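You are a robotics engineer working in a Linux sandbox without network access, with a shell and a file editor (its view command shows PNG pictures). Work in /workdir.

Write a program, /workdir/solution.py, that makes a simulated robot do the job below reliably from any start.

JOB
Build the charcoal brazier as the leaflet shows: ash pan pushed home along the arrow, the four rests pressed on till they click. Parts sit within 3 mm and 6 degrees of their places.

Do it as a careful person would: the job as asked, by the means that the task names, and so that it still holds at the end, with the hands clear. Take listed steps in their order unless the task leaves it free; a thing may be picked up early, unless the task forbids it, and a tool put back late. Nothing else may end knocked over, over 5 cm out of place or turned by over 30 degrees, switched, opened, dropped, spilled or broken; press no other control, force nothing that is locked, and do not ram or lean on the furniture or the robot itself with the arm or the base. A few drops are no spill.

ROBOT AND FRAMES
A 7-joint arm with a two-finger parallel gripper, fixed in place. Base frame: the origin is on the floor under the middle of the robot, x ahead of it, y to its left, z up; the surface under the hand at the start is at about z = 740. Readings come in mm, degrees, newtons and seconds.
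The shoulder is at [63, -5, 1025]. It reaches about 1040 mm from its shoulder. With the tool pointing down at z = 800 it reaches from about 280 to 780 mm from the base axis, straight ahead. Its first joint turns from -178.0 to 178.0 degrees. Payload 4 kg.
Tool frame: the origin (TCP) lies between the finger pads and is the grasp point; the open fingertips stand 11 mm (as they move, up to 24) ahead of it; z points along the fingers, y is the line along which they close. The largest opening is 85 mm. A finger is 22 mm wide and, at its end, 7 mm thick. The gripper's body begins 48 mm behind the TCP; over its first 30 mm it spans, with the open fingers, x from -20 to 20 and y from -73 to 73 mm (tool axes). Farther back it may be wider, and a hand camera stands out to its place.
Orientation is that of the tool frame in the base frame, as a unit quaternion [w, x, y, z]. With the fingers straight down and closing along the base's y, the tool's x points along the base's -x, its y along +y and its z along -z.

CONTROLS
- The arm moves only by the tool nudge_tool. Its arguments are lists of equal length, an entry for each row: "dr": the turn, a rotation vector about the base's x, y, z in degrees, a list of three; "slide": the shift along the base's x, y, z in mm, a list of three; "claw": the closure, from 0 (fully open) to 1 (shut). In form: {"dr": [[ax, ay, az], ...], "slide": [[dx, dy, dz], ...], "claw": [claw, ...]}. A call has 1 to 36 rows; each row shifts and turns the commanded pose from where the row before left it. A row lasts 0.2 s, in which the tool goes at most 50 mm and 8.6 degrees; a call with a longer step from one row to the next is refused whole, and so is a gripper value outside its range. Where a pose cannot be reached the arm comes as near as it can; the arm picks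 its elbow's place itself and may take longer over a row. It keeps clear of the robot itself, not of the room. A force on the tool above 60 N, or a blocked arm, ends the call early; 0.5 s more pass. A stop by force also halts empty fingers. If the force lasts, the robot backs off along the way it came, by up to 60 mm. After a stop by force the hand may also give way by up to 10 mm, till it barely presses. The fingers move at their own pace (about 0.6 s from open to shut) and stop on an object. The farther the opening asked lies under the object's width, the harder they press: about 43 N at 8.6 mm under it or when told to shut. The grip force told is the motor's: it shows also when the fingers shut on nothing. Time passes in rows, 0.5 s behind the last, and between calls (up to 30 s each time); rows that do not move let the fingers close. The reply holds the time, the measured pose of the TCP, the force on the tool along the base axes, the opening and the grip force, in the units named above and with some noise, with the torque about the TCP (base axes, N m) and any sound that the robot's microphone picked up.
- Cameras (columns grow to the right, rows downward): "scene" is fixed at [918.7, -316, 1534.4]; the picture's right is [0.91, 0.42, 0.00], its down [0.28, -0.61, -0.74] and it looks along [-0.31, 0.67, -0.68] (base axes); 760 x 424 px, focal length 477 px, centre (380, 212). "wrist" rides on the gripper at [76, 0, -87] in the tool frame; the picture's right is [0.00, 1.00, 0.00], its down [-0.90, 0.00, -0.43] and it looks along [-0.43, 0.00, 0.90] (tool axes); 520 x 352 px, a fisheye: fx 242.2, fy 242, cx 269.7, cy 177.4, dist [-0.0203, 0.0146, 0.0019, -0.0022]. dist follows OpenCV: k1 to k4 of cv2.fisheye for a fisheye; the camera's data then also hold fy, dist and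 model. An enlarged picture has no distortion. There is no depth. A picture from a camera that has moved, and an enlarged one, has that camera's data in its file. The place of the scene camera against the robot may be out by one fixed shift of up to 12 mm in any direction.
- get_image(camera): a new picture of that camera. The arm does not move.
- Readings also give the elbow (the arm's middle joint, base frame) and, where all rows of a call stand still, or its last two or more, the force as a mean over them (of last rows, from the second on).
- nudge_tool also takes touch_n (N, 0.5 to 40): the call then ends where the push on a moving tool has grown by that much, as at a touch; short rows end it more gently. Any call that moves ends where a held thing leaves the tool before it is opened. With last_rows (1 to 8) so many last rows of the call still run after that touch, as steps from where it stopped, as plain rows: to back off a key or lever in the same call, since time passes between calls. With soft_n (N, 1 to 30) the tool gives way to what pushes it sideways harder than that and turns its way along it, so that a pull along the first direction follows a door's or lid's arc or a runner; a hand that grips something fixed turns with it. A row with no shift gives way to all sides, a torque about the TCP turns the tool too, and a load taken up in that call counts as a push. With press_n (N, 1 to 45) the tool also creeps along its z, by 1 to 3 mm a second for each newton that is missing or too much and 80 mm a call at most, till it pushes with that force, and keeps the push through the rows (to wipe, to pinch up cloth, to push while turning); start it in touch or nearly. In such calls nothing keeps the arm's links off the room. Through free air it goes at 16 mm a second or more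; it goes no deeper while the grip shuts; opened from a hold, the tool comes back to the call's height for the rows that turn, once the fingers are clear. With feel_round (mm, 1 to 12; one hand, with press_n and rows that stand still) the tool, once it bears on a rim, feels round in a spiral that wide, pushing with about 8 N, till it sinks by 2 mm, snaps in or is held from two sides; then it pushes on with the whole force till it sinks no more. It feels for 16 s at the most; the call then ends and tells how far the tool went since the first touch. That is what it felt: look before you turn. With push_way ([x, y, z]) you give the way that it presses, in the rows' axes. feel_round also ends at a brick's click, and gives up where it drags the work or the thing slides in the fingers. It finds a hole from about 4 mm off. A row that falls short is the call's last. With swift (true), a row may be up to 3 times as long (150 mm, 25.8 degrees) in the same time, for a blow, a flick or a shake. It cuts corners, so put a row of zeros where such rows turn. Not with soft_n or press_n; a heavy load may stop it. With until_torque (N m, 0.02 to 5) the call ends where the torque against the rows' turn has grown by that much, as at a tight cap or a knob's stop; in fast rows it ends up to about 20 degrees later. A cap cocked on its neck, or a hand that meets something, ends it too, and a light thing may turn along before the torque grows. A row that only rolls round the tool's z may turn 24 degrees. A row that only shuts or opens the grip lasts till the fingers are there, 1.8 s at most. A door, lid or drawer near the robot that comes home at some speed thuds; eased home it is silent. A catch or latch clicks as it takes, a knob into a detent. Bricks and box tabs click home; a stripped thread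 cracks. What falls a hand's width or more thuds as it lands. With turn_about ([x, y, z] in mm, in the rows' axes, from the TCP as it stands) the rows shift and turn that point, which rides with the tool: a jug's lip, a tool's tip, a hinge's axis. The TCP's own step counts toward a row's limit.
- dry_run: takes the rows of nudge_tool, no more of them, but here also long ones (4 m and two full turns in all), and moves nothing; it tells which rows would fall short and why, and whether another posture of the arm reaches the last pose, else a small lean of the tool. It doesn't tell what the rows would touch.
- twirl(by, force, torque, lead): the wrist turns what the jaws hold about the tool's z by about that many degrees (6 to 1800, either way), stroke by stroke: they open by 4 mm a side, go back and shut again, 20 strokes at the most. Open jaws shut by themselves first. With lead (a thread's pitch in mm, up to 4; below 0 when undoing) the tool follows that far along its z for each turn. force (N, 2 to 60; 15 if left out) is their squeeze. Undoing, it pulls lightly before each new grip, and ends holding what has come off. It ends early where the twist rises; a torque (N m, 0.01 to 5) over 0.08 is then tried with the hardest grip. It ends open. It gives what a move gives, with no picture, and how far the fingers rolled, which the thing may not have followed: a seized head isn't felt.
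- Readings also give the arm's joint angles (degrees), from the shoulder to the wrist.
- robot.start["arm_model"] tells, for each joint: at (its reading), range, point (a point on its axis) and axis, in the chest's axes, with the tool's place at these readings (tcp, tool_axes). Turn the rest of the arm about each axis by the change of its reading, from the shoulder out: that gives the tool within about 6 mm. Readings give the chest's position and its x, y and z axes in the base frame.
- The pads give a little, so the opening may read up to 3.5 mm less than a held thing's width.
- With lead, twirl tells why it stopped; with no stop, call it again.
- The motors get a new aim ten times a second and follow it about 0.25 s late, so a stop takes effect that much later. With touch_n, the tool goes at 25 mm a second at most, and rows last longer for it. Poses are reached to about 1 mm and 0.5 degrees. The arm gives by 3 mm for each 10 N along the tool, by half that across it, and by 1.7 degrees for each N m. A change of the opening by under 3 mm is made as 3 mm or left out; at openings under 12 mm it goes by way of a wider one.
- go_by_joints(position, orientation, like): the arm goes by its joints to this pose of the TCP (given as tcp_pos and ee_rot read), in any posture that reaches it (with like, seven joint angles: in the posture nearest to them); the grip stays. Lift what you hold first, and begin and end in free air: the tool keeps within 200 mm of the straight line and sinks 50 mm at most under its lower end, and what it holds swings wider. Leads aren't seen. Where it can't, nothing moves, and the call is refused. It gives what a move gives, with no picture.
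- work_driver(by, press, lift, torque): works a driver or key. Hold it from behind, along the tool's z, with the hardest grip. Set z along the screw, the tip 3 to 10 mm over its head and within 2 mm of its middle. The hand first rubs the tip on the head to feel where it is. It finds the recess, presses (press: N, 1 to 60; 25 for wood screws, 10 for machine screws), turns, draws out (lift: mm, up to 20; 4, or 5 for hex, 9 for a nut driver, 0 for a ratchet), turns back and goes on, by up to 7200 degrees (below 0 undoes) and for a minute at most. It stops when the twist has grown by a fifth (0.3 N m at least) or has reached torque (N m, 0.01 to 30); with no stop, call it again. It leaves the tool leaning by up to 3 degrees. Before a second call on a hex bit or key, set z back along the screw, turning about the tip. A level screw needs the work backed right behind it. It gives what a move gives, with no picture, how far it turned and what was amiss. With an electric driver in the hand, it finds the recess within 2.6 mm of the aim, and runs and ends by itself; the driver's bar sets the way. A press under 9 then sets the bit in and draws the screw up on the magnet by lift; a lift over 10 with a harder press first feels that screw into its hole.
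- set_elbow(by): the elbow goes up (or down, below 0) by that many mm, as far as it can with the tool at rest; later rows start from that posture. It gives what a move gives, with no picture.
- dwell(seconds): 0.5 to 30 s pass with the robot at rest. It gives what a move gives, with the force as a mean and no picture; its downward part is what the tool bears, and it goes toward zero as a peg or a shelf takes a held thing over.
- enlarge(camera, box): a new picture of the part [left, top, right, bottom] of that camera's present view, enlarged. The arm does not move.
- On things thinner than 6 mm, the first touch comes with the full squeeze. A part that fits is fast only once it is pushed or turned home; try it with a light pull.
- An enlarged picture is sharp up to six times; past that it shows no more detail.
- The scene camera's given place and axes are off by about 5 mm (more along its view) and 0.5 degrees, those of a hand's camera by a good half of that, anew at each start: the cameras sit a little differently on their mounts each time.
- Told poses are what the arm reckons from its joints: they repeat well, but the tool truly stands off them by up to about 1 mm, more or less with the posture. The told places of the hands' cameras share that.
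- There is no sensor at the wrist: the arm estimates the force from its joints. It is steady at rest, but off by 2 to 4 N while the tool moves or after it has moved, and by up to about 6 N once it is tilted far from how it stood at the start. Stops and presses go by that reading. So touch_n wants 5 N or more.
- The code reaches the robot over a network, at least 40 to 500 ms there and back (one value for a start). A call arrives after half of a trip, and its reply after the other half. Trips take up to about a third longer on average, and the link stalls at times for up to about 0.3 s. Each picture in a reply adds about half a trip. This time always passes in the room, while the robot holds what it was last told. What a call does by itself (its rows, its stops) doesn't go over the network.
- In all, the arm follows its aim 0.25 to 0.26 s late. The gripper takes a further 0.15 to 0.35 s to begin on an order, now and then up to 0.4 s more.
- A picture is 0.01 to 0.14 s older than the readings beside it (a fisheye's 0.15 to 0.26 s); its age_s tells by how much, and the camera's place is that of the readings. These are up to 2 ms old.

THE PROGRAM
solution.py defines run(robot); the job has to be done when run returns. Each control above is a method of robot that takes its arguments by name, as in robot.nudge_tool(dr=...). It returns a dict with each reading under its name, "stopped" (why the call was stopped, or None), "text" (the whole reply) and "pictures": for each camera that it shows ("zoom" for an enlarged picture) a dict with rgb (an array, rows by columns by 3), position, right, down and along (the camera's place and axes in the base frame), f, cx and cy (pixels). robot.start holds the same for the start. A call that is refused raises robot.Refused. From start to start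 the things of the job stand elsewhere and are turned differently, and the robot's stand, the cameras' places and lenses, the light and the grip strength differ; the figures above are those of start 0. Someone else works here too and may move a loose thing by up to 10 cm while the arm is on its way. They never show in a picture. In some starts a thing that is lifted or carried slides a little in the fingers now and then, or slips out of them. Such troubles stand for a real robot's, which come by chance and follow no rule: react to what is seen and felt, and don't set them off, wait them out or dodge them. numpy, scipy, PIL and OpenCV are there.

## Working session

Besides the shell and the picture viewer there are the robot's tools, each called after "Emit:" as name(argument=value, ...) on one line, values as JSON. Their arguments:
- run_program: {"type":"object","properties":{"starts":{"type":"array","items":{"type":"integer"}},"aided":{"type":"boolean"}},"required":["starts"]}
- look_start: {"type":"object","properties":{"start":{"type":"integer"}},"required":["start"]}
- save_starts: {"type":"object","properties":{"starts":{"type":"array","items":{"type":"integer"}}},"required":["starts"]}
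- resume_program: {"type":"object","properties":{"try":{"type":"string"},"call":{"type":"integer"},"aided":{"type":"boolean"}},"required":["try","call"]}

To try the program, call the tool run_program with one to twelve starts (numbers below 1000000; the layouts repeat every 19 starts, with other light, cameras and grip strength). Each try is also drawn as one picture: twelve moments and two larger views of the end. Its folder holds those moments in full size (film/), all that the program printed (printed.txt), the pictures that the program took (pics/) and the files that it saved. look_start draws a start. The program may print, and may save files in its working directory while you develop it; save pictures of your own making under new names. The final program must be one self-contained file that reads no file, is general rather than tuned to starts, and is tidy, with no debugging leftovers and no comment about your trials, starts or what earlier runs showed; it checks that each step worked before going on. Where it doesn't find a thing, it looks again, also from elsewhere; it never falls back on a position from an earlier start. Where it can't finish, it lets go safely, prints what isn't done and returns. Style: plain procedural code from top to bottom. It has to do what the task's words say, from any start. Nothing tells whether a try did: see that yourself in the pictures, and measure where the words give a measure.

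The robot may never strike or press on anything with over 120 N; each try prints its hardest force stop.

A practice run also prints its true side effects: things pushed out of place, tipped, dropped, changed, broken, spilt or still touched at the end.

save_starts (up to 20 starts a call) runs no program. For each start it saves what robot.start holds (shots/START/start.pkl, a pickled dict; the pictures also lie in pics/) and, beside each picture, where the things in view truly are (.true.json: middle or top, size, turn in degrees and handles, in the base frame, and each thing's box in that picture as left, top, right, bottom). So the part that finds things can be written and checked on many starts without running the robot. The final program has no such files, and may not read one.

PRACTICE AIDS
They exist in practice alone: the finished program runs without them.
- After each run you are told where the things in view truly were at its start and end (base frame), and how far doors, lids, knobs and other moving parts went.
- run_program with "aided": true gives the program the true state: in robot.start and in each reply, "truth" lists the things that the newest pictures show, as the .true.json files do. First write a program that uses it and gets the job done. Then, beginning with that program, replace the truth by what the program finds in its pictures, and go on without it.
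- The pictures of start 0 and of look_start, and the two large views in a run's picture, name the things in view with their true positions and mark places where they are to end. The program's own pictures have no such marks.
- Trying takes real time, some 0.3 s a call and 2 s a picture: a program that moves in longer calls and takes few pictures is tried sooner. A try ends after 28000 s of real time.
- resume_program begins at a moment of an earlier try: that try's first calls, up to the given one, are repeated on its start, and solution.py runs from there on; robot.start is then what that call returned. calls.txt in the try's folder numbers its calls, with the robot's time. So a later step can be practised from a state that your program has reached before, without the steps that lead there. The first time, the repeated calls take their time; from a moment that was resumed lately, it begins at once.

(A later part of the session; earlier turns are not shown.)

View /workdir/runs/063_start126/film.png

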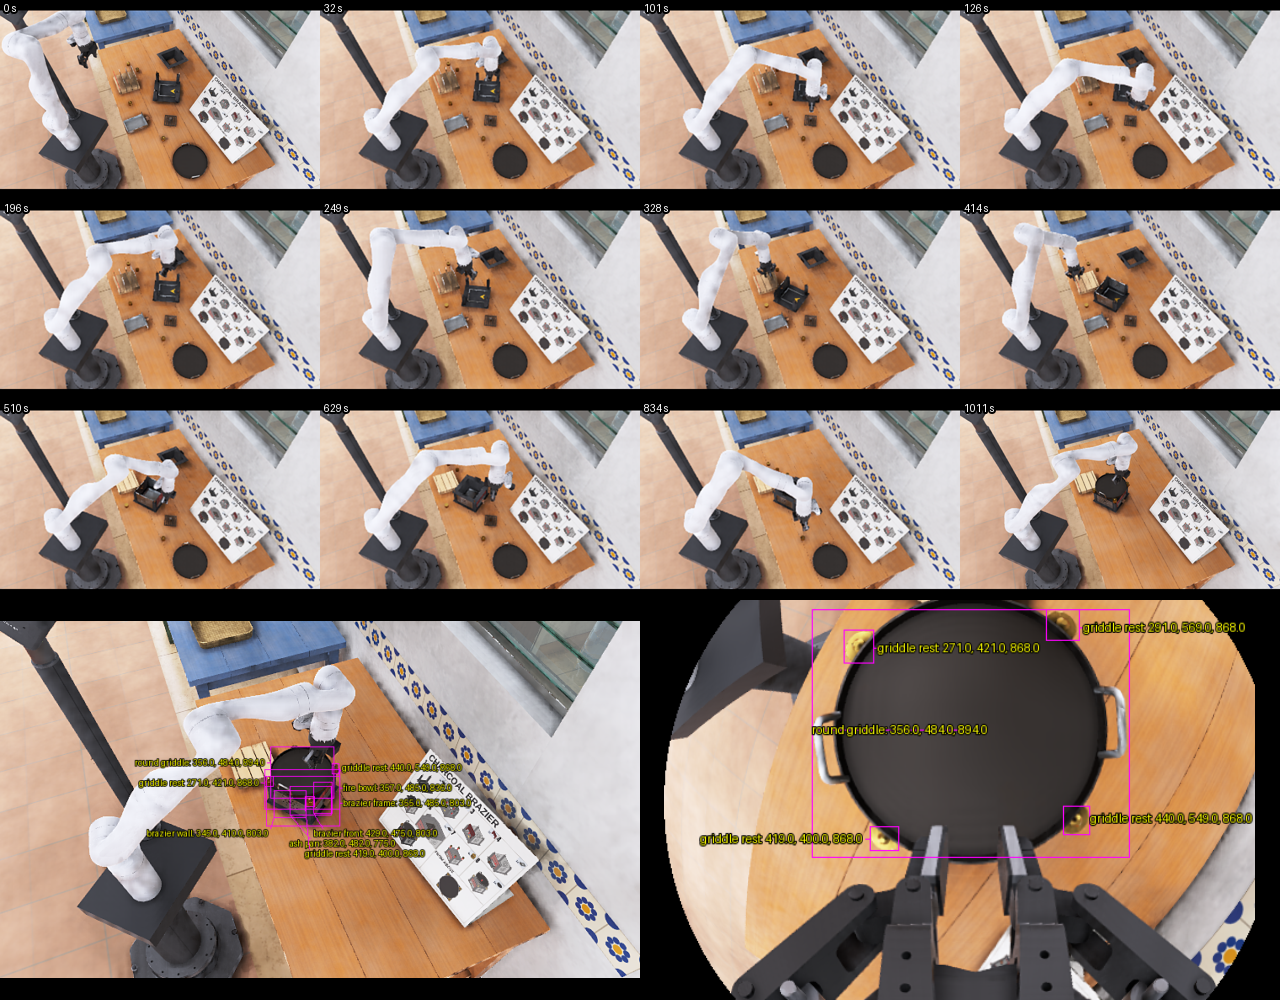

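```bash
cd /workdir && cat dev/p2_parts.py
```

```text
# ---------------------------------------------------------------- the things of the job

QUARTERS = [flat(0, 0, 0, a) for a in (0, 90, 180, 270)]
LEANS = (0, 12, -12, 24, -24, 36, -36)
SLOTS = [flat(0, y, 8) for y in (-60, -20, 20, 60)]
ON_ITS_SIDE = pose((-11, 0, 13), (0, 90, 0))    # the pose of a rest in the axes of a toppled one
ON_ITS_FACE = pose((0, 45, 1), (90, 0, 0))      # the pose of a panel that lies flat, with its middle at the origin
UPSIDE_DOWN = pose((0, 0, 90), (0, 180, 0))     # a wall looks the same like this


def pin_shape():
    m = shape()
    add_rod(m, (0, 0, 110), (0, 0, 122), 3, 1.5)
    add_ring(m, (0, 0, 122.5), 3, 2, 12)
    add_ring(m, (0, 0, 126), 1.4, 2, 10)
    return m


def frame_shape():
    m = shape()
    add_slab(m, (-90, 90), (-90, 90), (12, 18), 5)
    add_loop(m, [(0, -23, 18), (21, -57, 18), (0, -46, 18), (-21, -57, 18)], 2.5)
    add_loop(m, rect((-51, 51), (50, 54), 30))
    for x in (-51.3, -45.3, 45.3, 51.3):
        add_line(m, [(x, -45, 24), (x, 48, 24)])
    for R in QUARTERS:
        add_shape(m, pin_shape(), R @ flat(75, 75, 0))
        add_solid(m, put(R, box((69, 81), (69, 81), (0, 102))), put(R, box((72, 78), (72, 78), (108,))))
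        add_solid(m, put(R, box((61, 69), (71, 79), (18, 108))))
        add_solid(m, put(R, box((71, 79), (61, 69), (18, 108))))
        for x, y in ((81, 69), (81, 81), (69, 81)):
            add_line(m, put(R, [(x, y, 25), (x, y, 100)]), 7)
    add_paint(m, "yellow", 0.5, [(0, -34, 18), (0, -40, 18), (-7, -43, 18), (7, -43, 18)])
    add_paint(m, "dark", 0.3, np.vstack([box((-28, 0, 28), (-10, 10, 30), (18,)), around(square(78, 18), 32)]))
    return m


def panel_shape(front=False):
    """A panel as it shows from above."""
    m, faces = shape(), (-0.9, 0.9)
    for y in faces:
        add_line(m, [(-68, y, 4), (-68, y, 86), (-64, y, 90), (64, y, 90), (68, y, 86), (68, y, 4)], 3)
    for x, z in ((-68, 86), (-64, 90), (64, 90), (68, 86), (-68, 4), (68, 4)):
        add_line(m, [(x, -0.6, z), (x, 0.6, z)], 0.3)
    add_solid(m, box((-68, 68), faces, (31 if front else 4, 86)), box((-64, 64), faces, (31 if front else 0, 90)))
    for x in (-1, 1) if front else ():
        add_solid(m, box((47 * x, 68 * x), faces, (4, 31)), box((47 * x, 64 * x), faces, (0,)))
    return m


def face_shape(front):
    """A panel as it shows from the side."""
    m = shape()
    half = [(64, 0, 90), (68, 0, 86), (68, 0, 4), (64, 0, 0)] + [(47, 0, 0), (47, 0, 31)] * front
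    add_loop(m, half + [(-x, y, z) for x, y, z in half[::-1]], 3)
    for x in range(-48, 49, 16) if front else (0,):
        add_ring(m, *(((x, 0, 62.5), 3.7, 1, 8) if front else ((x, 0, 45), 7, 1, 16)))
    add_paint(m, *(("red", 0.3) if front else ("pale", 0.1)), box((-56, -38, 38, 56), (0,), (42, 78)))
    add_skin(m, m.points)
    return m


def rack_shape(full):
    m = shape()
    add_slab(m, (-78, 78), (-74.3, 74.3), (0, 28))
    for slot in SLOTS:
        for x, y, z in box((-74, 74), (-1.85, 1.85), (20,)):
            add_line(m, put(slot, [(x - 4, y, z), (x + 4, y, z)]), 2)
        if full:
            add_shape(m, panel_shape(), slot @ pose(turn=(-1.3 * np.sign(slot[1, 3]), 0, 0)))
    add_paint(m, "wood", -0.3, box((-72, -40, 0, 40, 72), (-68, -40, 0, 40, 68), (28,)))
    add_paint(m, "dark", -0.3, box((-72, 72), (-68, -40, 0, 40, 68), (28,)))
    add_paint(m, "wood", 0.3, around(square(100, 0), 40))
    add_paint(m, "red", 0.4, box((-50, -20, 20, 50), (-62, 62), (78,)))
    return m


def pan_shape():
    m = shape()
    for z in (0, 24):
        add_line(m, [(-44, -48, z), (-44, 76.5, z), (44, 76.5, z), (44, -48, z)])
    add_solid(m, box((-44, 44), (-48, 76.5), (0, 24)))
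    add_slab(m, (-53, 53), (-51.7, -49), (0, 35))
    for x in (-53, 53):
        add_line(m, [(x, -51.7, 0), (x, -51.7, 35)])
    add_rod(m, (0, -62, 19), (0, -74, 19), 12)
    add_ring(m, (0, -76.5, 19), 11, 1)
    add_paint(m, "pale", 0.4, box((-25, 0, 25), (-28, 0, 28, 56), (12,)))
    add_paint(m, "wood", -0.15, box((-5, 5), (-63, -70), (27,)))
    add_paint(m, "pale", -0.3, around(rect((-62, 62), (-64, 94), 12), 40))
    add_paint(m, 90, 0.2, box((-12, 12), (-62, -67, -72), (19,)))
    return m


def bowl_shape():
    m = shape()
    for half, z in ((88, 52), (88, 49), (62, 52), (31, 3)):
        add_loop(m, square(half, z))
    for R in QUARTERS:
        add_ring(m, put(R, (75, 75, 52)), 4.3, 2, 12)
        add_solid(m, put(R, box((62, 88), (-88, 88), (49, 52))))
        add_solid(m, put(R, box((62, 65), (-62, 62), (49,))), put(R, box((39, 42), (-39, 39), (0,))))
    for R in QUARTERS[::2]:
        add_loop(m, put(R, rect((84, 88), (-22, 22), 70)), 2)
        add_solid(m, put(R, box((84, 88), (-22, 22), (52, 70))))
        for x, y, z in put(R, rect((84, 88), (-22, 22), 52)):
            add_line(m, [(x, y, z), (x, y, 70)], 3)
    add_paint(m, "dark", 0.4, np.vstack([around(square(76, 52), 30), around(square(50, 28), 33)]))
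    add_paint(m, "dark", -0.3, around(square(108, 52), 36))
    return m


def grate_shape():
    m = shape()
    add_slab(m, (-37.8, 37.8), (-37.8, 37.8), (0, 6), 2.5)
    for k in range(-3, 3):
        add_loop(m, rect((11.65 * k + 2.95, 11.65 * k + 8.7), (-32, 32), 6), 7)
    add_rod(m, (0, 0, 8), (0, 0, 32), 8, 3)
    add_ring(m, (0, 0, 32.5), 7.9, 2, 40)
    add_paint(m, "wood", -0.3, box((-30, -10, 10, 30), (-30, -10, 10, 30), (6,)))
    add_paint(m, "wood", 0.3, around(square(52, 0), 26))
    return m


def rest_shape():
    m = shape()
    for r, z, n in ((13, 0, 32), (12.9, 21.3, 40), (4.9, 21.3, 14), (5, 27.6, 16), (2.3, 30.7, 8)):
        add_ring(m, (0, 0, z), r, 2, n)
    add_rod(m, (0, 0, 0), (0, 0, 21.2), 12.9, 4)
    add_rod(m, (0, 0, 21.3), (0, 0, 27.5), 4.9, 3)
    add_paint(m, "yellow", 1.5, circle((0, 0, 22), 7, 2, 12))
    add_paint(m, "yellow", -1.5, circle((0, 0, 22), 18, 2, 16))
    add_paint(m, "wood", 0.3, circle((0, 0, 0), 32, 2, 16))
    return m


def toppled_rest_shape():
    m = shape()
    add_shape(m, rest_shape(), ON_ITS_SIDE)
    add_ring(m, (4.6, 0, 13), 13, 0, 40)
    add_paint(m, "yellow", 1.5, circle((0, 0, 24), 7, 2, 12))
    add_paint(m, "yellow", -1.5, circle((0, 0, 18), 20, 2, 16))
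    add_paint(m, "wood", 0.3, circle((0, 0, 0), 36, 2, 16))
    return m


def griddle_shape():
    m = shape()
    for r, z in ((99, 0), (99, 12), (97, 12)):
        add_ring(m, (0, 0, z), r, 2, 80)
    add_solid(m, circle((0, 0, 0), 99, 2, 32), circle((0, 0, 12), 99, 2, 32))
    for x in (-1, 1):
        add_rod(m, (97.3 * x, -17, 36.3), (97.3 * x, 17, 36.3), 3, 1.5)
        for y in (-22, 22):
            add_rod(m, (94.3 * x, y, 14), (96.7 * x, y, 31), 3)
    add_paint(m, "dark", 0.4, np.vstack([circle((0, 0, 6), r, 2, 12) for r in (20, 55, 85)]))
    add_paint(m, "dark", -0.3, circle((0, 0, 6), 116, 2, 20))
    add_paint(m, "pale", 0.2, box((-97.3, 97.3), (-15, -5, 5, 15), (36,)))
    return m


def leaflet_shape():
    m = shape()
    add_loop(m, [(-210, -96, 2), (210, -96, 2), (210, 38, 265), (-210, 38, 265)], 8)
    add_solid(m, box((-210, 210), (-96, 96), (0,)), box((-210, 210), (38,), (265,)))
    slope = [(0, -96 + 0.506 * z, z) for z in (12, 48, 96, 144)]
    add_paint(m, "pale", 0.5, [np.add(p, (x, 0, 0)) for p in slope for x in (-202, -120, -40, 40, 120, 202)])
    add_paint(m, "pale", -0.3, [np.add(p, (x, 0, 0)) for p in slope[:3] for x in (-220, 220)])
    add_paint(m, "wood", 0.3, along((-210, -108, 0), (210, -108, 0), 40))
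    return m


def edge_shape():
    m = shape()
    add_line(m, [(-450, 0, 0), (450, 0, 0)], 8)
    return m


@lru_cache(None)
def finger_shape(gap):
    """The fingers and their links in the tool's axes, for an opening in whole mm."""
    m = shape()
    g, tip = gap / 2, fingertip(gap)
    for s in (-1, 1):
        add_solid(m, box((-11, 11), (s * g, s * (g + 7)), (tip - 38, tip)))
        add_solid(m, box((-8, 8), (s * (g + 7), s * (g + 12)), (tip - 6,)),
                  box((-13.5, 13.5), (s * (g + 1), s * (g + 24)), (tip - 38, tip - 54)))
        add_solid(m, box((-19.5, 19.5), (s * g, s * (g + 18)), (tip - 46,)), box((-19.5, 19.5), (s * 6, s * 22), (-85,)))
        add_solid(m, box((-13.5, 13.5), (s * (g + 12), s * (g + 30)), (tip - 40, tip - 54)),
                  box((-13.5, 13.5), (s * 52, s * (68 + gap / 12)), (-62, -85)))
    add_solid(m, box((-20, 20), (-30, 30), (-55, -80)))
    return m


@lru_cache(None)
def hand_shape(gap):
    """The fingers with the gripper's body, the camera and the wrist."""
    m = shape()
    add_shape(m, finger_shape(gap), np.eye(4))
    add_solid(m, box((-38, 38), (-42, 42), (-78, -150)))
    add_solid(m, box((64, 96), (-14, 14), (-80, -115)))
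    add_solid(m, box((30, 75), (-48, 48), (-140, -180)))
    add_solid(m, circle((0, 0, -150), 48, 2, 8), circle((0, 0, -WRIST - 50), 48, 2, 8))
    return m


def fingertip(gap):
    """How far the fingertips stand ahead of the TCP."""
    return 24 - 13 * (min(gap, 85) / 85) ** 2.2


PIN, EDGE = pin_shape(), edge_shape()
SHAPES = {"frame": frame_shape(), "rack": rack_shape(False), "wall": panel_shape(), "front": panel_shape(True),
          "pan": pan_shape(), "bowl": bowl_shape(), "grate": grate_shape(), "rest": rest_shape(),
          "toppled rest": toppled_rest_shape(), "griddle": griddle_shape(), "leaflet": leaflet_shape()}
FACES = {"wall": face_shape(False), "front": face_shape(True)}
RESTS = ("rest", "toppled rest")
# The least turn after which a thing looks the same (0: any turn).
PERIOD = {"frame": 360, "rack": 180, "wall": 180, "front": 180, "pan": 360, "bowl": 180, "grate": 180,
          "rest": 0, "toppled rest": 360, "griddle": 180, "leaflet": 360}
# What it takes to believe in a thing: the score of its search, and the share of its edges that show.
LEAST_SCORE = {"frame": 0.2, "rack": 0.4, "pan": 0.7, "bowl": 0.6, "grate": 0.7, "rest": 0.8, "toppled rest": 0.8,
               "griddle": 0.7, "leaflet": 0.7}
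LEAST_SHARE = {"frame": 0.35, "rack": 0.25, "wall": 0.25, "front": 0.25, "pan": 0.35, "bowl": 0.35, "grate": 0.35,
               "rest": 0.45, "toppled rest": 0.45, "griddle": 0.35, "leaflet": 0.1}
# Poses that the search can't tell from the right one.
MIX_UPS = {"grate": [flat(x, 0, 0) for x in range(-12, 13, 4)],
           "toppled rest": [flat(0, 0, 0, a) for a in range(0, 360, 20)]}

# The leaflet's steps: each part with its place on the frame.
STEPS = [("wall", flat(0, 75, 18)), ("wall", flat(-75, 0, 18, 90)), ("wall", flat(75, 0, 18, 90)),
         ("front", flat(0, -75, 18)), ("pan", flat(0, -27, 18)), ("bowl", flat(0, 0, 60)), ("grate", flat(0, 0, 64)),
         *[("rest", R @ flat(75, 75, 112)) for R in QUARTERS], ("griddle", flat(0, 0, 134))]
# How far off its place a part with play may be measured to lie.
LEEWAY = {"pan": 2.3, "bowl": 2.3, "grate": 1.9, "griddle": 2.5}
# The pan is carried from the first of these places to the last, and pushed from there by its knob.
PAN_WAY = [flat(0, y, 21) for y in (-162, -120, -79)]


def tool_at(p, yaw, lean=0.0):
    """Tool pose with the camera's side towards yaw and the fingers down, leaning towards that side."""
    return flat(*p, yaw) @ pose(turn=(0, -lean, 0)) @ np.diag([1.0, -1.0, -1.0, 1.0])


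def pinches(p, floor, yaws, width, opening, copies=QUARTERS[:1], leans=LEANS, lifts=True, roll=0.0, cost=0.0):
    """Grips round the point p of a part, with the fingertips no lower than floor."""
    grips = []
    for R, yaw, lean in product(copies, yaws, leans):
        cos, sin, _ = heading(abs(lean))
        depth = (p[2] - floor - 11 * sin) / cos - fingertip(width)
        T = R @ pose(p, (0, roll, 0)) @ tool_at((0, 0, 0), yaw, lean) @ pose((0, 0, depth))
        grips.append(SimpleNamespace(pose=T, width=width, opening=opening, lean=abs(lean), lifts=lifts,
                                     cost=cost + (lean / 16) ** 2 + 0.4 * (lean < 0)))
    return grips


@lru_cache(None)
def scoops(kind):
    """Ways to get a finger under an edge of a lying panel and raise that edge till the panel lies between the pads.

    Each has the grip that comes of it, and the poses of the tool and of the panel, in the axes of the lying panel.
    """
    found, opening = [], 32
    for edge, x, slope, depth, yaw in product(range(4), (0, 16, -16, 32, -32, 55, -55), range(25, 46, 5), (18, 13, 9), (0, 180)):
        wide, deep = (45, 68) if edge % 2 else (68, 45)
        if abs(x) > wide - 12 or ((kind, edge) == ("front", 2) and abs(x) < 50):
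            continue
        hinge, rim = inv(flat(0, -deep, 0) @ inv(QUARTERS[edge]) @ ON_ITS_FACE), (x, -2 * deep, 0)
        tipped = [pose(turn=(-a, 0, 0)) for a in np.linspace(0, slope, 9)]
        under = pose(turn=(90 - slope, 0, 0)) @ tool_at((0, opening / 2, fingertip(opening) - depth), yaw)
        lifts = [shifted(under, put(T, rim)) for T in tipped]
        entry = shifted(lifts[0], (0, -3, 0))
        path = [raised(entry @ flat(0, 0, -35), 40), entry @ flat(0, 0, -35), entry, *lifts]
        found.append(SimpleNamespace(pose=hinge @ pose(rim, (90, 0, 0)) @ tool_at((0, 1, fingertip(2) - depth), yaw),
                                     width=2, opening=opening, path=hinge @ path, tipped=hinge @ tipped[1:] @ inv(hinge),
                                     cost=slope / 3 + abs(x) / 30 + 2 * (edge % 2) - depth / 2))
    return found


ANY_WAY = range(0, 360, 30)
ROLLS = [pose((0, 0, 13), (a, 0, 0)) for a in (-22, -12, 12, 22)]    # about the axis of a toppled rest
# A panel is taken by the middle of its top edge; further along it, or less deeply, only where it has to be.
PANEL_GRIPS = pinches((0, 0, 75), 60, (0, 180), 2, 22) + [
    grip for x, floor, cost in ((0, 64, 4), (25, 64, 4), (-25, 64, 4), (0, 80, 8), (40, 78, 9), (-40, 78, 9))
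    for grip in pinches((x, 0, 78), floor, (0, 180), 2, 20, leans=(0, 24, -24, 45, -45) if floor < 70 else (0,), cost=cost)]
GRIPS = {"frame": pinches((75, 71, 97), 85, (0, 180), 20, 44, QUARTERS, lifts=False)
                  + pinches((71, 75, 97), 85, (90, 270), 20, 44, QUARTERS, lifts=False),
         "wall": PANEL_GRIPS,
         "front": PANEL_GRIPS,
         "pan": [grip for x in (42.7, -42.7)
                 for grip in pinches((x, -22, 16), 6.5, (90, 270), 3, 22, leans=(0, 8, -8, 16, -16, 26, -26))],
         "bowl": pinches((86, 0, 62), 54, (90, 270), 4, 24, QUARTERS[::2])
                 + pinches((86, 0, 62), 54, (0, 180), 44, 62, QUARTERS[::2], (*LEANS, 46, -46), False),
         "grate": pinches((0, 0, 20), 9, ANY_WAY, 16, 38),
         "rest": pinches((0, 0, 13), 3.5, ANY_WAY, 26, 44) + pinches((0, 0, 15), 8, range(5, 360, 10), 26, 36, cost=2),
         "toppled rest": pinches((0, 0, 13), 3, (0, 180), 26, 44) + pinches((3, 0, 13), 3, (180,), 26, 44, leans=(50,))
                         + pinches((0, 0, 0), -4, (0, 180), 26, 36, ROLLS, cost=2)
                         + pinches((4.5, 0, 13), 3, (90, 270), 31, 47, cost=2),
         "griddle": pinches((96.7, 0, 20), 4, (90, 270), 6, 24, QUARTERS[::2], roll=2)
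                    + pinches((95.4, 0, 27), 15, (0, 180), 50, 68, QUARTERS[::2], (*LEANS, 46, -46), False)}
# Poses of the shut fingers with their tips on the origin.
PRESSES = np.array([tool_at((0, 0, 0), yaw, lean) @ pose((0, 0, -24)) for lean in (0, 20, 36) for yaw in ANY_WAY])
# Poses of the shut fingers against the pan's knob.
PUSHES = [tool_at((0, -76.5, 17), 90 * side, lean * side) @ pose((-11 * side, 0, -24))
          for lean in (12, 24, 3) for side in (1, -1)]
```

```bash
cd /workdir && cat dev/p6_plan.py
```

```text
# ---------------------------------------------------------------- choosing grips and places

# Setting a thing aside is as much bother as sliding the frame this far.
BOTHER = {"grate": 180, "bowl": 280, "griddle": 280, "pan": 400}


def way_to(kind, site, frame):
    """The poses through which a part comes to a site on the frame, from the last back to the first."""
    way = [frame @ P for P in PAN_WAY[::-1]] if kind == "pan" else [frame @ site]
    return way + [raised(way[-1], h) for h in (30, max(52, TABLE + 150 - way[-1][2, 3]))]


def alike(kind, site):
    """The turns of a site that give the same result."""
    return [site @ flat(0, 0, 0, a) for a in range(0, 360, PERIOD[kind] or 30)]


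def skid(start, goal, grip):
    """How far the frame's far corner has to skid sideways when it is slid by a post.

    The frame follows its post like a trailer, and the fingers can twist it only a little.
    """
    D = inv(start) @ goal
    turn = np.radians(yaw_of(D))
    way = complex(*D[:2, 3]) * np.exp(-0.5j * turn) / np.sinc(turn / (2 * np.pi))
    return abs((way / complex(*unit(grip.pose[:2, 3]))).imag - 94 * turn) + 10 * abs(turn)


def arc(start, goal, t):
    """The pose a share t along the even, level arc between two poses."""
    turn = np.radians(yaw_of(inv(start) @ goal)) + 1e-6
    way = complex(*(goal - start)[:2, 3]) * np.expm1(1j * turn * t) / np.expm1(1j * turn)
    return shifted(start @ flat(0, 0, 0, np.degrees(turn * t)), (way.real, way.imag, 0))


def best_plan(thing, start, ways, lifting=True):
    """The best grip to take a thing at start and bring it along one of the ways, with the loose things in its way."""
    grips = [grip for grip in GRIPS[thing.kind]
             if grip.lifts == lifting and (thing is not S.frame or skid(start, ways[0][0], grip) < 32)]
    holds = np.array([grip.pose for grip in grips]).reshape(-1, 1, 4, 4)
    takes = np.array([raised(start @ flat(0, 0, h), up) for h, up in ((0, 0), (25, 0), (50, 0), (50, 40))]) @ holds
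    brings = np.array(ways) @ holds[:, None]
    swing = abs(wrap(bearing(brings[:, :, 0, :3, 1]) - bearing(takes[:, :1, :3, 1])))
    costs = (strain(takes) + [grip.cost for grip in grips])[:, None] + strain(brings) + swing / 400
    near = others(*whole(thing)[1])
    beside = [t for t in near if ways[0][0][2, 3] < TABLE + 1 or not (t in (S.frame, S.rack) or t.state == "built")]
    if thing.kind == "pan" and in_the_way(SHAPES["pan"], [raised(start, h) for h in (15, 30)], built(), 0):
        return None     # it is caught under the front

    @lru_cache(None)
    def met_taking(g):
        return (in_the_way(hand_shape(grips[g].opening), takes[g], near, 3.5)
                or in_the_way(finger_shape(grips[g].width), takes[g, :1], near, 2))

    best, price = SimpleNamespace(cost=np.inf), 6 if lifting else 14    # the price of having to set a thing aside
    for g, w in zip(*np.unravel_index(np.argsort(costs, axis=None), costs.shape)):
        if costs[g, w] >= best.cost:
            break
        if not all(map(is_light, met_taking(g))) or costs[g, w] + price * len(met_taking(g)) >= best.cost:
            continue
        hand = hand_shape(grips[g].opening)
        met = met_taking(g) + in_the_way(hand, brings[g, w], near, 3.5)
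        met += in_the_way(SHAPES[thing.kind], ways[w], beside, 7 if lifting else 11)
        blockers = list(dict.fromkeys(met))
        cost = costs[g, w] + price * len(blockers)
        lowest = min(put(T, hand.skin)[:, 2].min() for T in (takes[g, 0], brings[g, w, 0]))
        if all(map(is_light, blockers)) and cost < best.cost and lowest > TABLE + 2:
            sweep = [(hand, [*takes[g], *brings[g, w]]), (SHAPES[thing.kind], ways[w])]
            best = SimpleNamespace(act=carry if lifting else slide, cost=cost, grip=grips[g], way=ways[w],
                                   blockers=blockers, sweep=sweep)
    return best if best.cost < np.inf else None


def is_light(thing):
    return thing.state in ("loose", "astray") and thing.kind not in ("frame", *FACES) and not thing.stuck


def on_table(kind, T):
    feet = footprint(kind, T)
    return (feet > S.table[0] - 5).all() and (feet < S.table[1] + 5).all()


def places_near(thing, turns, far=750):
    """Other poses on the table for a thing, the nearest first, each with the length of the move."""
    m, low = SHAPES[thing.kind], laid_flat(thing.kind, thing.pose)
    shifts = [d * heading(a) for d in range(25, far, 25) for a in range(0, 360, 15 if d < 200 else 6)]
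    moves = [(np.linalg.norm(d) + abs(turn) * m.high[0] / 70, d, turn) for d in [np.zeros(3), *shifts] for turn in turns]
    for length, d, turn in sorted(moves, key=lambda option: option[0])[1:]:
        T = shifted(low @ flat(0, 0, 0, turn), d)
        if on_table(thing.kind, T):
            yield length, T


def plan_shift(thing, goal):
    """How to bring a thing to another place on the table: lifted if it can be, else slid or dragged."""
    plan = best_plan(thing, thing.pose, [[raised(goal, h) for h in (0, 30, 90)]])
    if plan or thing.state == "astray" or thing.kind == "toppled rest":
        return plan or plan_drag(thing, goal)
    distance, angle = apart(thing.pose, goal)
    way = [arc(goal, thing.pose, t) for t in np.linspace(0, 1, int(distance / 30 + angle / 15) + 2)[:-1]]
    return best_plan(thing, thing.pose, [way], lifting=False)


def plan_drag(thing, goal):
    """How to drag a fallen part to a goal, with the shut fingers pressed on it."""
    m, near, start, hand = SHAPES[thing.kind], others(thing), thing.pose, hand_shape(0)
    change = put(goal, m.middle) - put(start, m.middle)
    way = change * (1, 1, 0)
    steps = np.linspace(0, 1, int(np.linalg.norm(way) / 10) + 2)[1:, None] * way
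    lows = [shifted(goal, d - way) for d in steps]
    props = in_the_way(m, [shifted(goal, (0, 0, h) - way) for h in (0, 10)], near, 5)
    beneath = in_the_way(m, [shifted(goal, -way)], [t for t in props if t.kind in RESTS], -0.5)
    beside = [t for t in near if t not in props]
    met = in_the_way(m, [shifted(raised(start, 4), d) for d in steps], [t for t in near if t not in beneath], -0.5)
    met += in_the_way(m, lows, beside, 5)
    if not all(map(is_light, met)):
        return None
    for aside in [np.zeros(3)] + [28 * heading(a) for a in range(0, 360, 60)]:
        below = put(start, m.middle) * (1, 1, 0) + aside + (0, 0, TABLE - 1)
        height = 1000 * cover(put(inv(start), [below]), put(inv(start), below + (0, 0, 1000)), m.solids)[0]
        if not height or put(inv(S.edge), below + way)[1] < 12:
            continue
        places = [pose(below + (0, 0, height) + d) for d in [(0, 0, 0), change + (0, 0, 6), (0, 0, 50), *steps[::-3]]]
        paths = np.array(places) @ PRESSES[:, None]
        costs = strain(paths) + 4 * PRESSES[:, 2, 2]
        for path in paths[np.argsort(costs)[:np.isfinite(costs).sum()]]:
            blockers = list(dict.fromkeys(met + in_the_way(hand, path, beside, 4) + in_the_way(hand, path, props, 1)))
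            if all(map(is_light, blockers)):
                return SimpleNamespace(act=drag, tool=path[0], shift=way, goal=goal, blockers=blockers,
                                       sweep=[(hand, path), (m, lows)])
    return None


def plan_scoop(panel, start, goals):
    """How to scoop up a panel that lies at start, and stand it at one of the goals."""
    m, near, grips = SHAPES[panel.kind], others(panel), scoops(panel.kind)
    if not goals:
        return None
    props, hand = in_the_way(m, [start], near, 2), hand_shape(grips[0].opening)
    paths = start @ np.array([grip.path for grip in grips])
    ways = np.array([[raised(T, h) for h in (0, 30, 90)] for T in goals])
    brings = ways @ np.array([grip.pose for grip in grips])[:, None, None]
    efforts = np.where(brings[:, :, 0, 2, 2] < -0.9, strain(brings), np.inf)
    costs = efforts.min(1) + strain(paths) + [grip.cost for grip in grips]
    costs[grounded(hand, paths[:, 1]) | grounded(hand, paths[:, 2])] = np.inf
    best = SimpleNamespace(cost=np.inf)
    for g in np.argsort(costs):
        if costs[g] >= best.cost:
            break
        poses = [raised(T, 5) for T in start @ grips[g].tipped]
        blockers = list(dict.fromkeys(in_the_way(hand, paths[g], near, 1.5) + in_the_way(m, poses, near, -0.5)))
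        cost = costs[g] + sum(20 if t in props else 6 for t in blockers) + 2 * bool(in_the_way(hand, paths[g], near, 4))
        if all(map(is_light, blockers)) and cost < best.cost:
            best = SimpleNamespace(act=scoop, cost=cost, grip=grips[g], way=ways[efforts[g].argmin()], path=paths[g],
                                   blockers=blockers, sweep=[(hand, paths[g]), (m, poses)])
    return best if best.cost < np.inf else None


def stands(panel):
    """The poses in which a panel can stand in its slot of the rack: on any edge, and facing either way."""
    return [S.rack.pose @ panel.site @ R @ pose((0, 0, half), (0, turn, 0)) @ flat(0, 0, -45)
            for R in QUARTERS[::2] for turn, half in ((0, 45), (90, 68), (180, 45), (270, 68))]


def plan_rerack(panel, takeable):
    """How to stand a fallen panel in the rack, such that it can be taken from there.

    A panel that lies on top of something may have to be dragged first, till an edge juts out.
    """
    goals = [T for T in stands(panel) if takeable(T)]
    ways = [[raised(T, h) for h in (0, 30, 90)] for T in goals]
    plan = ways and (best_plan(panel, panel.pose, ways) or plan_scoop(panel, panel.pose, goals))
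    if plan:
        return plan
    plans = []
    for d, a in product((25, 45, 70), range(0, 360, 30)):
        T = shifted(panel.pose, d * heading(a))
        beyond = put(T, SHAPES[panel.kind].middle) + 15 * heading(a)
        borne = any(hidden(np.array([beyond - (0, 0, 12)]), beyond, SHAPES[t.kind], t.pose)[0] for t in others(panel))
        if borne and (step := plan_drag(panel, T)) and (then := plan_scoop(panel, T, goals)):
            plans.append((then.cost + 6 * len(step.blockers) + d / 20, step))
    return min(plans, key=lambda option: option[0])[1] if plans else plan_to_edge(panel, goals)


def plan_to_edge(panel, goals):
    """The next drag on a fallen panel's way to the table's edge, where it is to jut out for a finger to get under it."""
    m, low = SHAPES[panel.kind], laid_flat(panel.kind, panel.pose)
    heavy = [t for t in others(panel) if not is_light(t)]
    (left, _), (right, back) = S.table
    cells = box(np.arange(left, right, 25), np.arange(15, back, 25), (0,))
    shifts = (put(S.edge, cells) - put(low, m.middle)) * (1, 1, 0)
    lengths = np.linalg.norm(shifts, axis=1)
    tolls, to_go = np.full((2, len(cells)), np.inf)
    for k, d in enumerate(shifts):
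        met, tools = in_the_way(m, [shifted(low, d)], others(panel), 8), pose(put(low, m.middle) + d) @ PRESSES
        tools = tools[strain(tools[:, None]) < 2][:12]
        if lengths[k] > 12 and all(map(is_light, met)) and not all(in_the_way(hand_shape(0), [T], heavy, 6) for T in tools):
            tolls[k] = 30 * len(met)
            if cells[k, 1] == 15 and (then := plan_scoop(panel, shifted(low, d), goals)):
                to_go[k] = 20 * then.cost
    steps = np.linalg.norm(cells[:, None] - cells, axis=2)
    steps[steps > 40] = np.inf
    for _ in range(80):
        to_go = np.minimum(to_go, tolls + (steps + to_go).min(1))
    to_go += 1000 * (to_go > to_go[lengths < 40].min(initial=np.inf))   # a drag has to bring it nearer, if any can
    best = SimpleNamespace(cost=np.inf)
    for k in np.argsort(to_go):
        if to_go[k] < best.cost and lengths[k] < 190 and (plan := plan_drag(panel, shifted(low, shifts[k]))):
            plan.cost = to_go[k] + 150 * len(plan.blockers)
            best = plan if plan.cost < best.cost else best
    if best.cost == np.inf:
        panel.lost = panel.pose
        raise Trouble(f"the {panel.kind} lies where the fingers can't get hold of it")
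    return best


def plan_righting(rest, T):
    """How to stand up a rest that lies toppled at a pose."""
    if abs(T[2, 3] - TABLE) > 0.1:
        return None
    stands = [flat(*T[:3, 3], yaw) @ inv(ON_ITS_SIDE) for yaw in ANY_WAY]
    return best_plan(rest, T, [[raised(stand, h) for h in (0, 30, 90)] for stand in stands])


def plan_elsewhere(thing, suits=lambda T: True, sweep=()):
    """How to bring a thing to the nearest free place that suits and is clear of some shapes at their poses."""
    best, m = None, SHAPES[thing.kind]
    for room, squeeze in ((25, 0), (10, 300)):
        for length, T in places_near(thing, (0, 45, -45, 90, -90) if PERIOD[thing.kind] else (0,)):
            if best and length + squeeze > best.cost:
                break
            if in_the_way(m, [T], others(thing), room) or any(touching(*swept, m, T, room + 13) for swept in sweep):
                continue
            plan = suits(T) and plan_shift(thing, T)
            if plan:
                plan.cost = length + squeeze + 200 * len(plan.blockers) + 60 * (plan.act is drag)
                best = plan if not best or plan.cost < best.cost else best
    if not best:
        thing.stuck, thing.lost = True, thing.pose if thing.upset else None
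        raise Trouble(f"there is no better place for the {thing.kind}")
    return best


def free_place():
    """The nearest free pose on the table at which the held thing can be set down."""
    for _, T in places_near(S.held, (0, 60, -60)):
        tool = T @ inv(S.grip)
        if strain([tool]) < np.inf and not any(in_the_way(m, [tool @ G], others(), 25) for m, G in burden()):
            return T
    return S.held.pose


def workable(frame):
    """Whether every part can be put on the frame at this pose, clear of the rack and the leaflet."""
    fixed = [t for t in others() if t.state in ("fixed", "racked")]
    if in_the_way(SHAPES["pan"], [frame @ P for P in PAN_WAY], fixed, 8):
        return False
    if not any(push_fits(push, frame, fixed) for push in PUSHES):
        return False
    for kind, site in STEPS:
        way = way_to(kind, site, frame)
        grips = [grip for grip in GRIPS[kind] if grip.lifts and (grip.pose[1, 2] > 0.1 if kind == "pan" else grip.lean <= 24)]
        tools = np.array(way) @ np.array([grip.pose for grip in grips])[:, None]
        if all(in_the_way(hand_shape(grips[g].opening), tools[g], fixed, 6) for g in np.flatnonzero(strain(tools) < np.inf)):
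            return False
    return True


def push_fits(push, frame, things):
    tools = [frame @ flat(0, y, z) @ push for y, z in ((-90, 80), (-90, 18), (-27, 18))]
    return strain(tools) < np.inf and not in_the_way(hand_shape(0), tools, things, 3.5)


def plan_frame():
    """How to slide the frame to the nearest pose at which it can be built on, with room for error."""
    best, m = None, SHAPES["frame"]
    fixed = [t for t in others() if t.state in ("fixed", "racked")]
    light = [t for t in others() if is_light(t) and t.kind != "pan"]
    for length, T in places_near(S.frame, range(-180, 180, 15), 300):
        if best and length > best.cost:
            break
        outward = 12 * heading(bearing(T[:3, 3] - SHOULDER))
        if in_the_way(m, [T], fixed, 25) or not all(workable(shifted(T, outward) @ flat(0, 0, 0, a)) for a in (-6, 6)):
            continue
        plan = plan_shift(S.frame, T)
        if plan:
            plan.blockers += [t for t in in_the_way(m, [T], light, 35) if t.kind in RESTS and t not in plan.blockers]
            later = in_the_way(SHAPES["pan"], [T @ P for P in PAN_WAY], light, 10)
            plan.cost = length + sum(BOTHER.get(t.kind, 130) for t in plan.blockers + later)
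            best = plan if not best or plan.cost < best.cost else best
    if not best:
        raise Trouble("there is no place where the frame can be built on")
    return best
```

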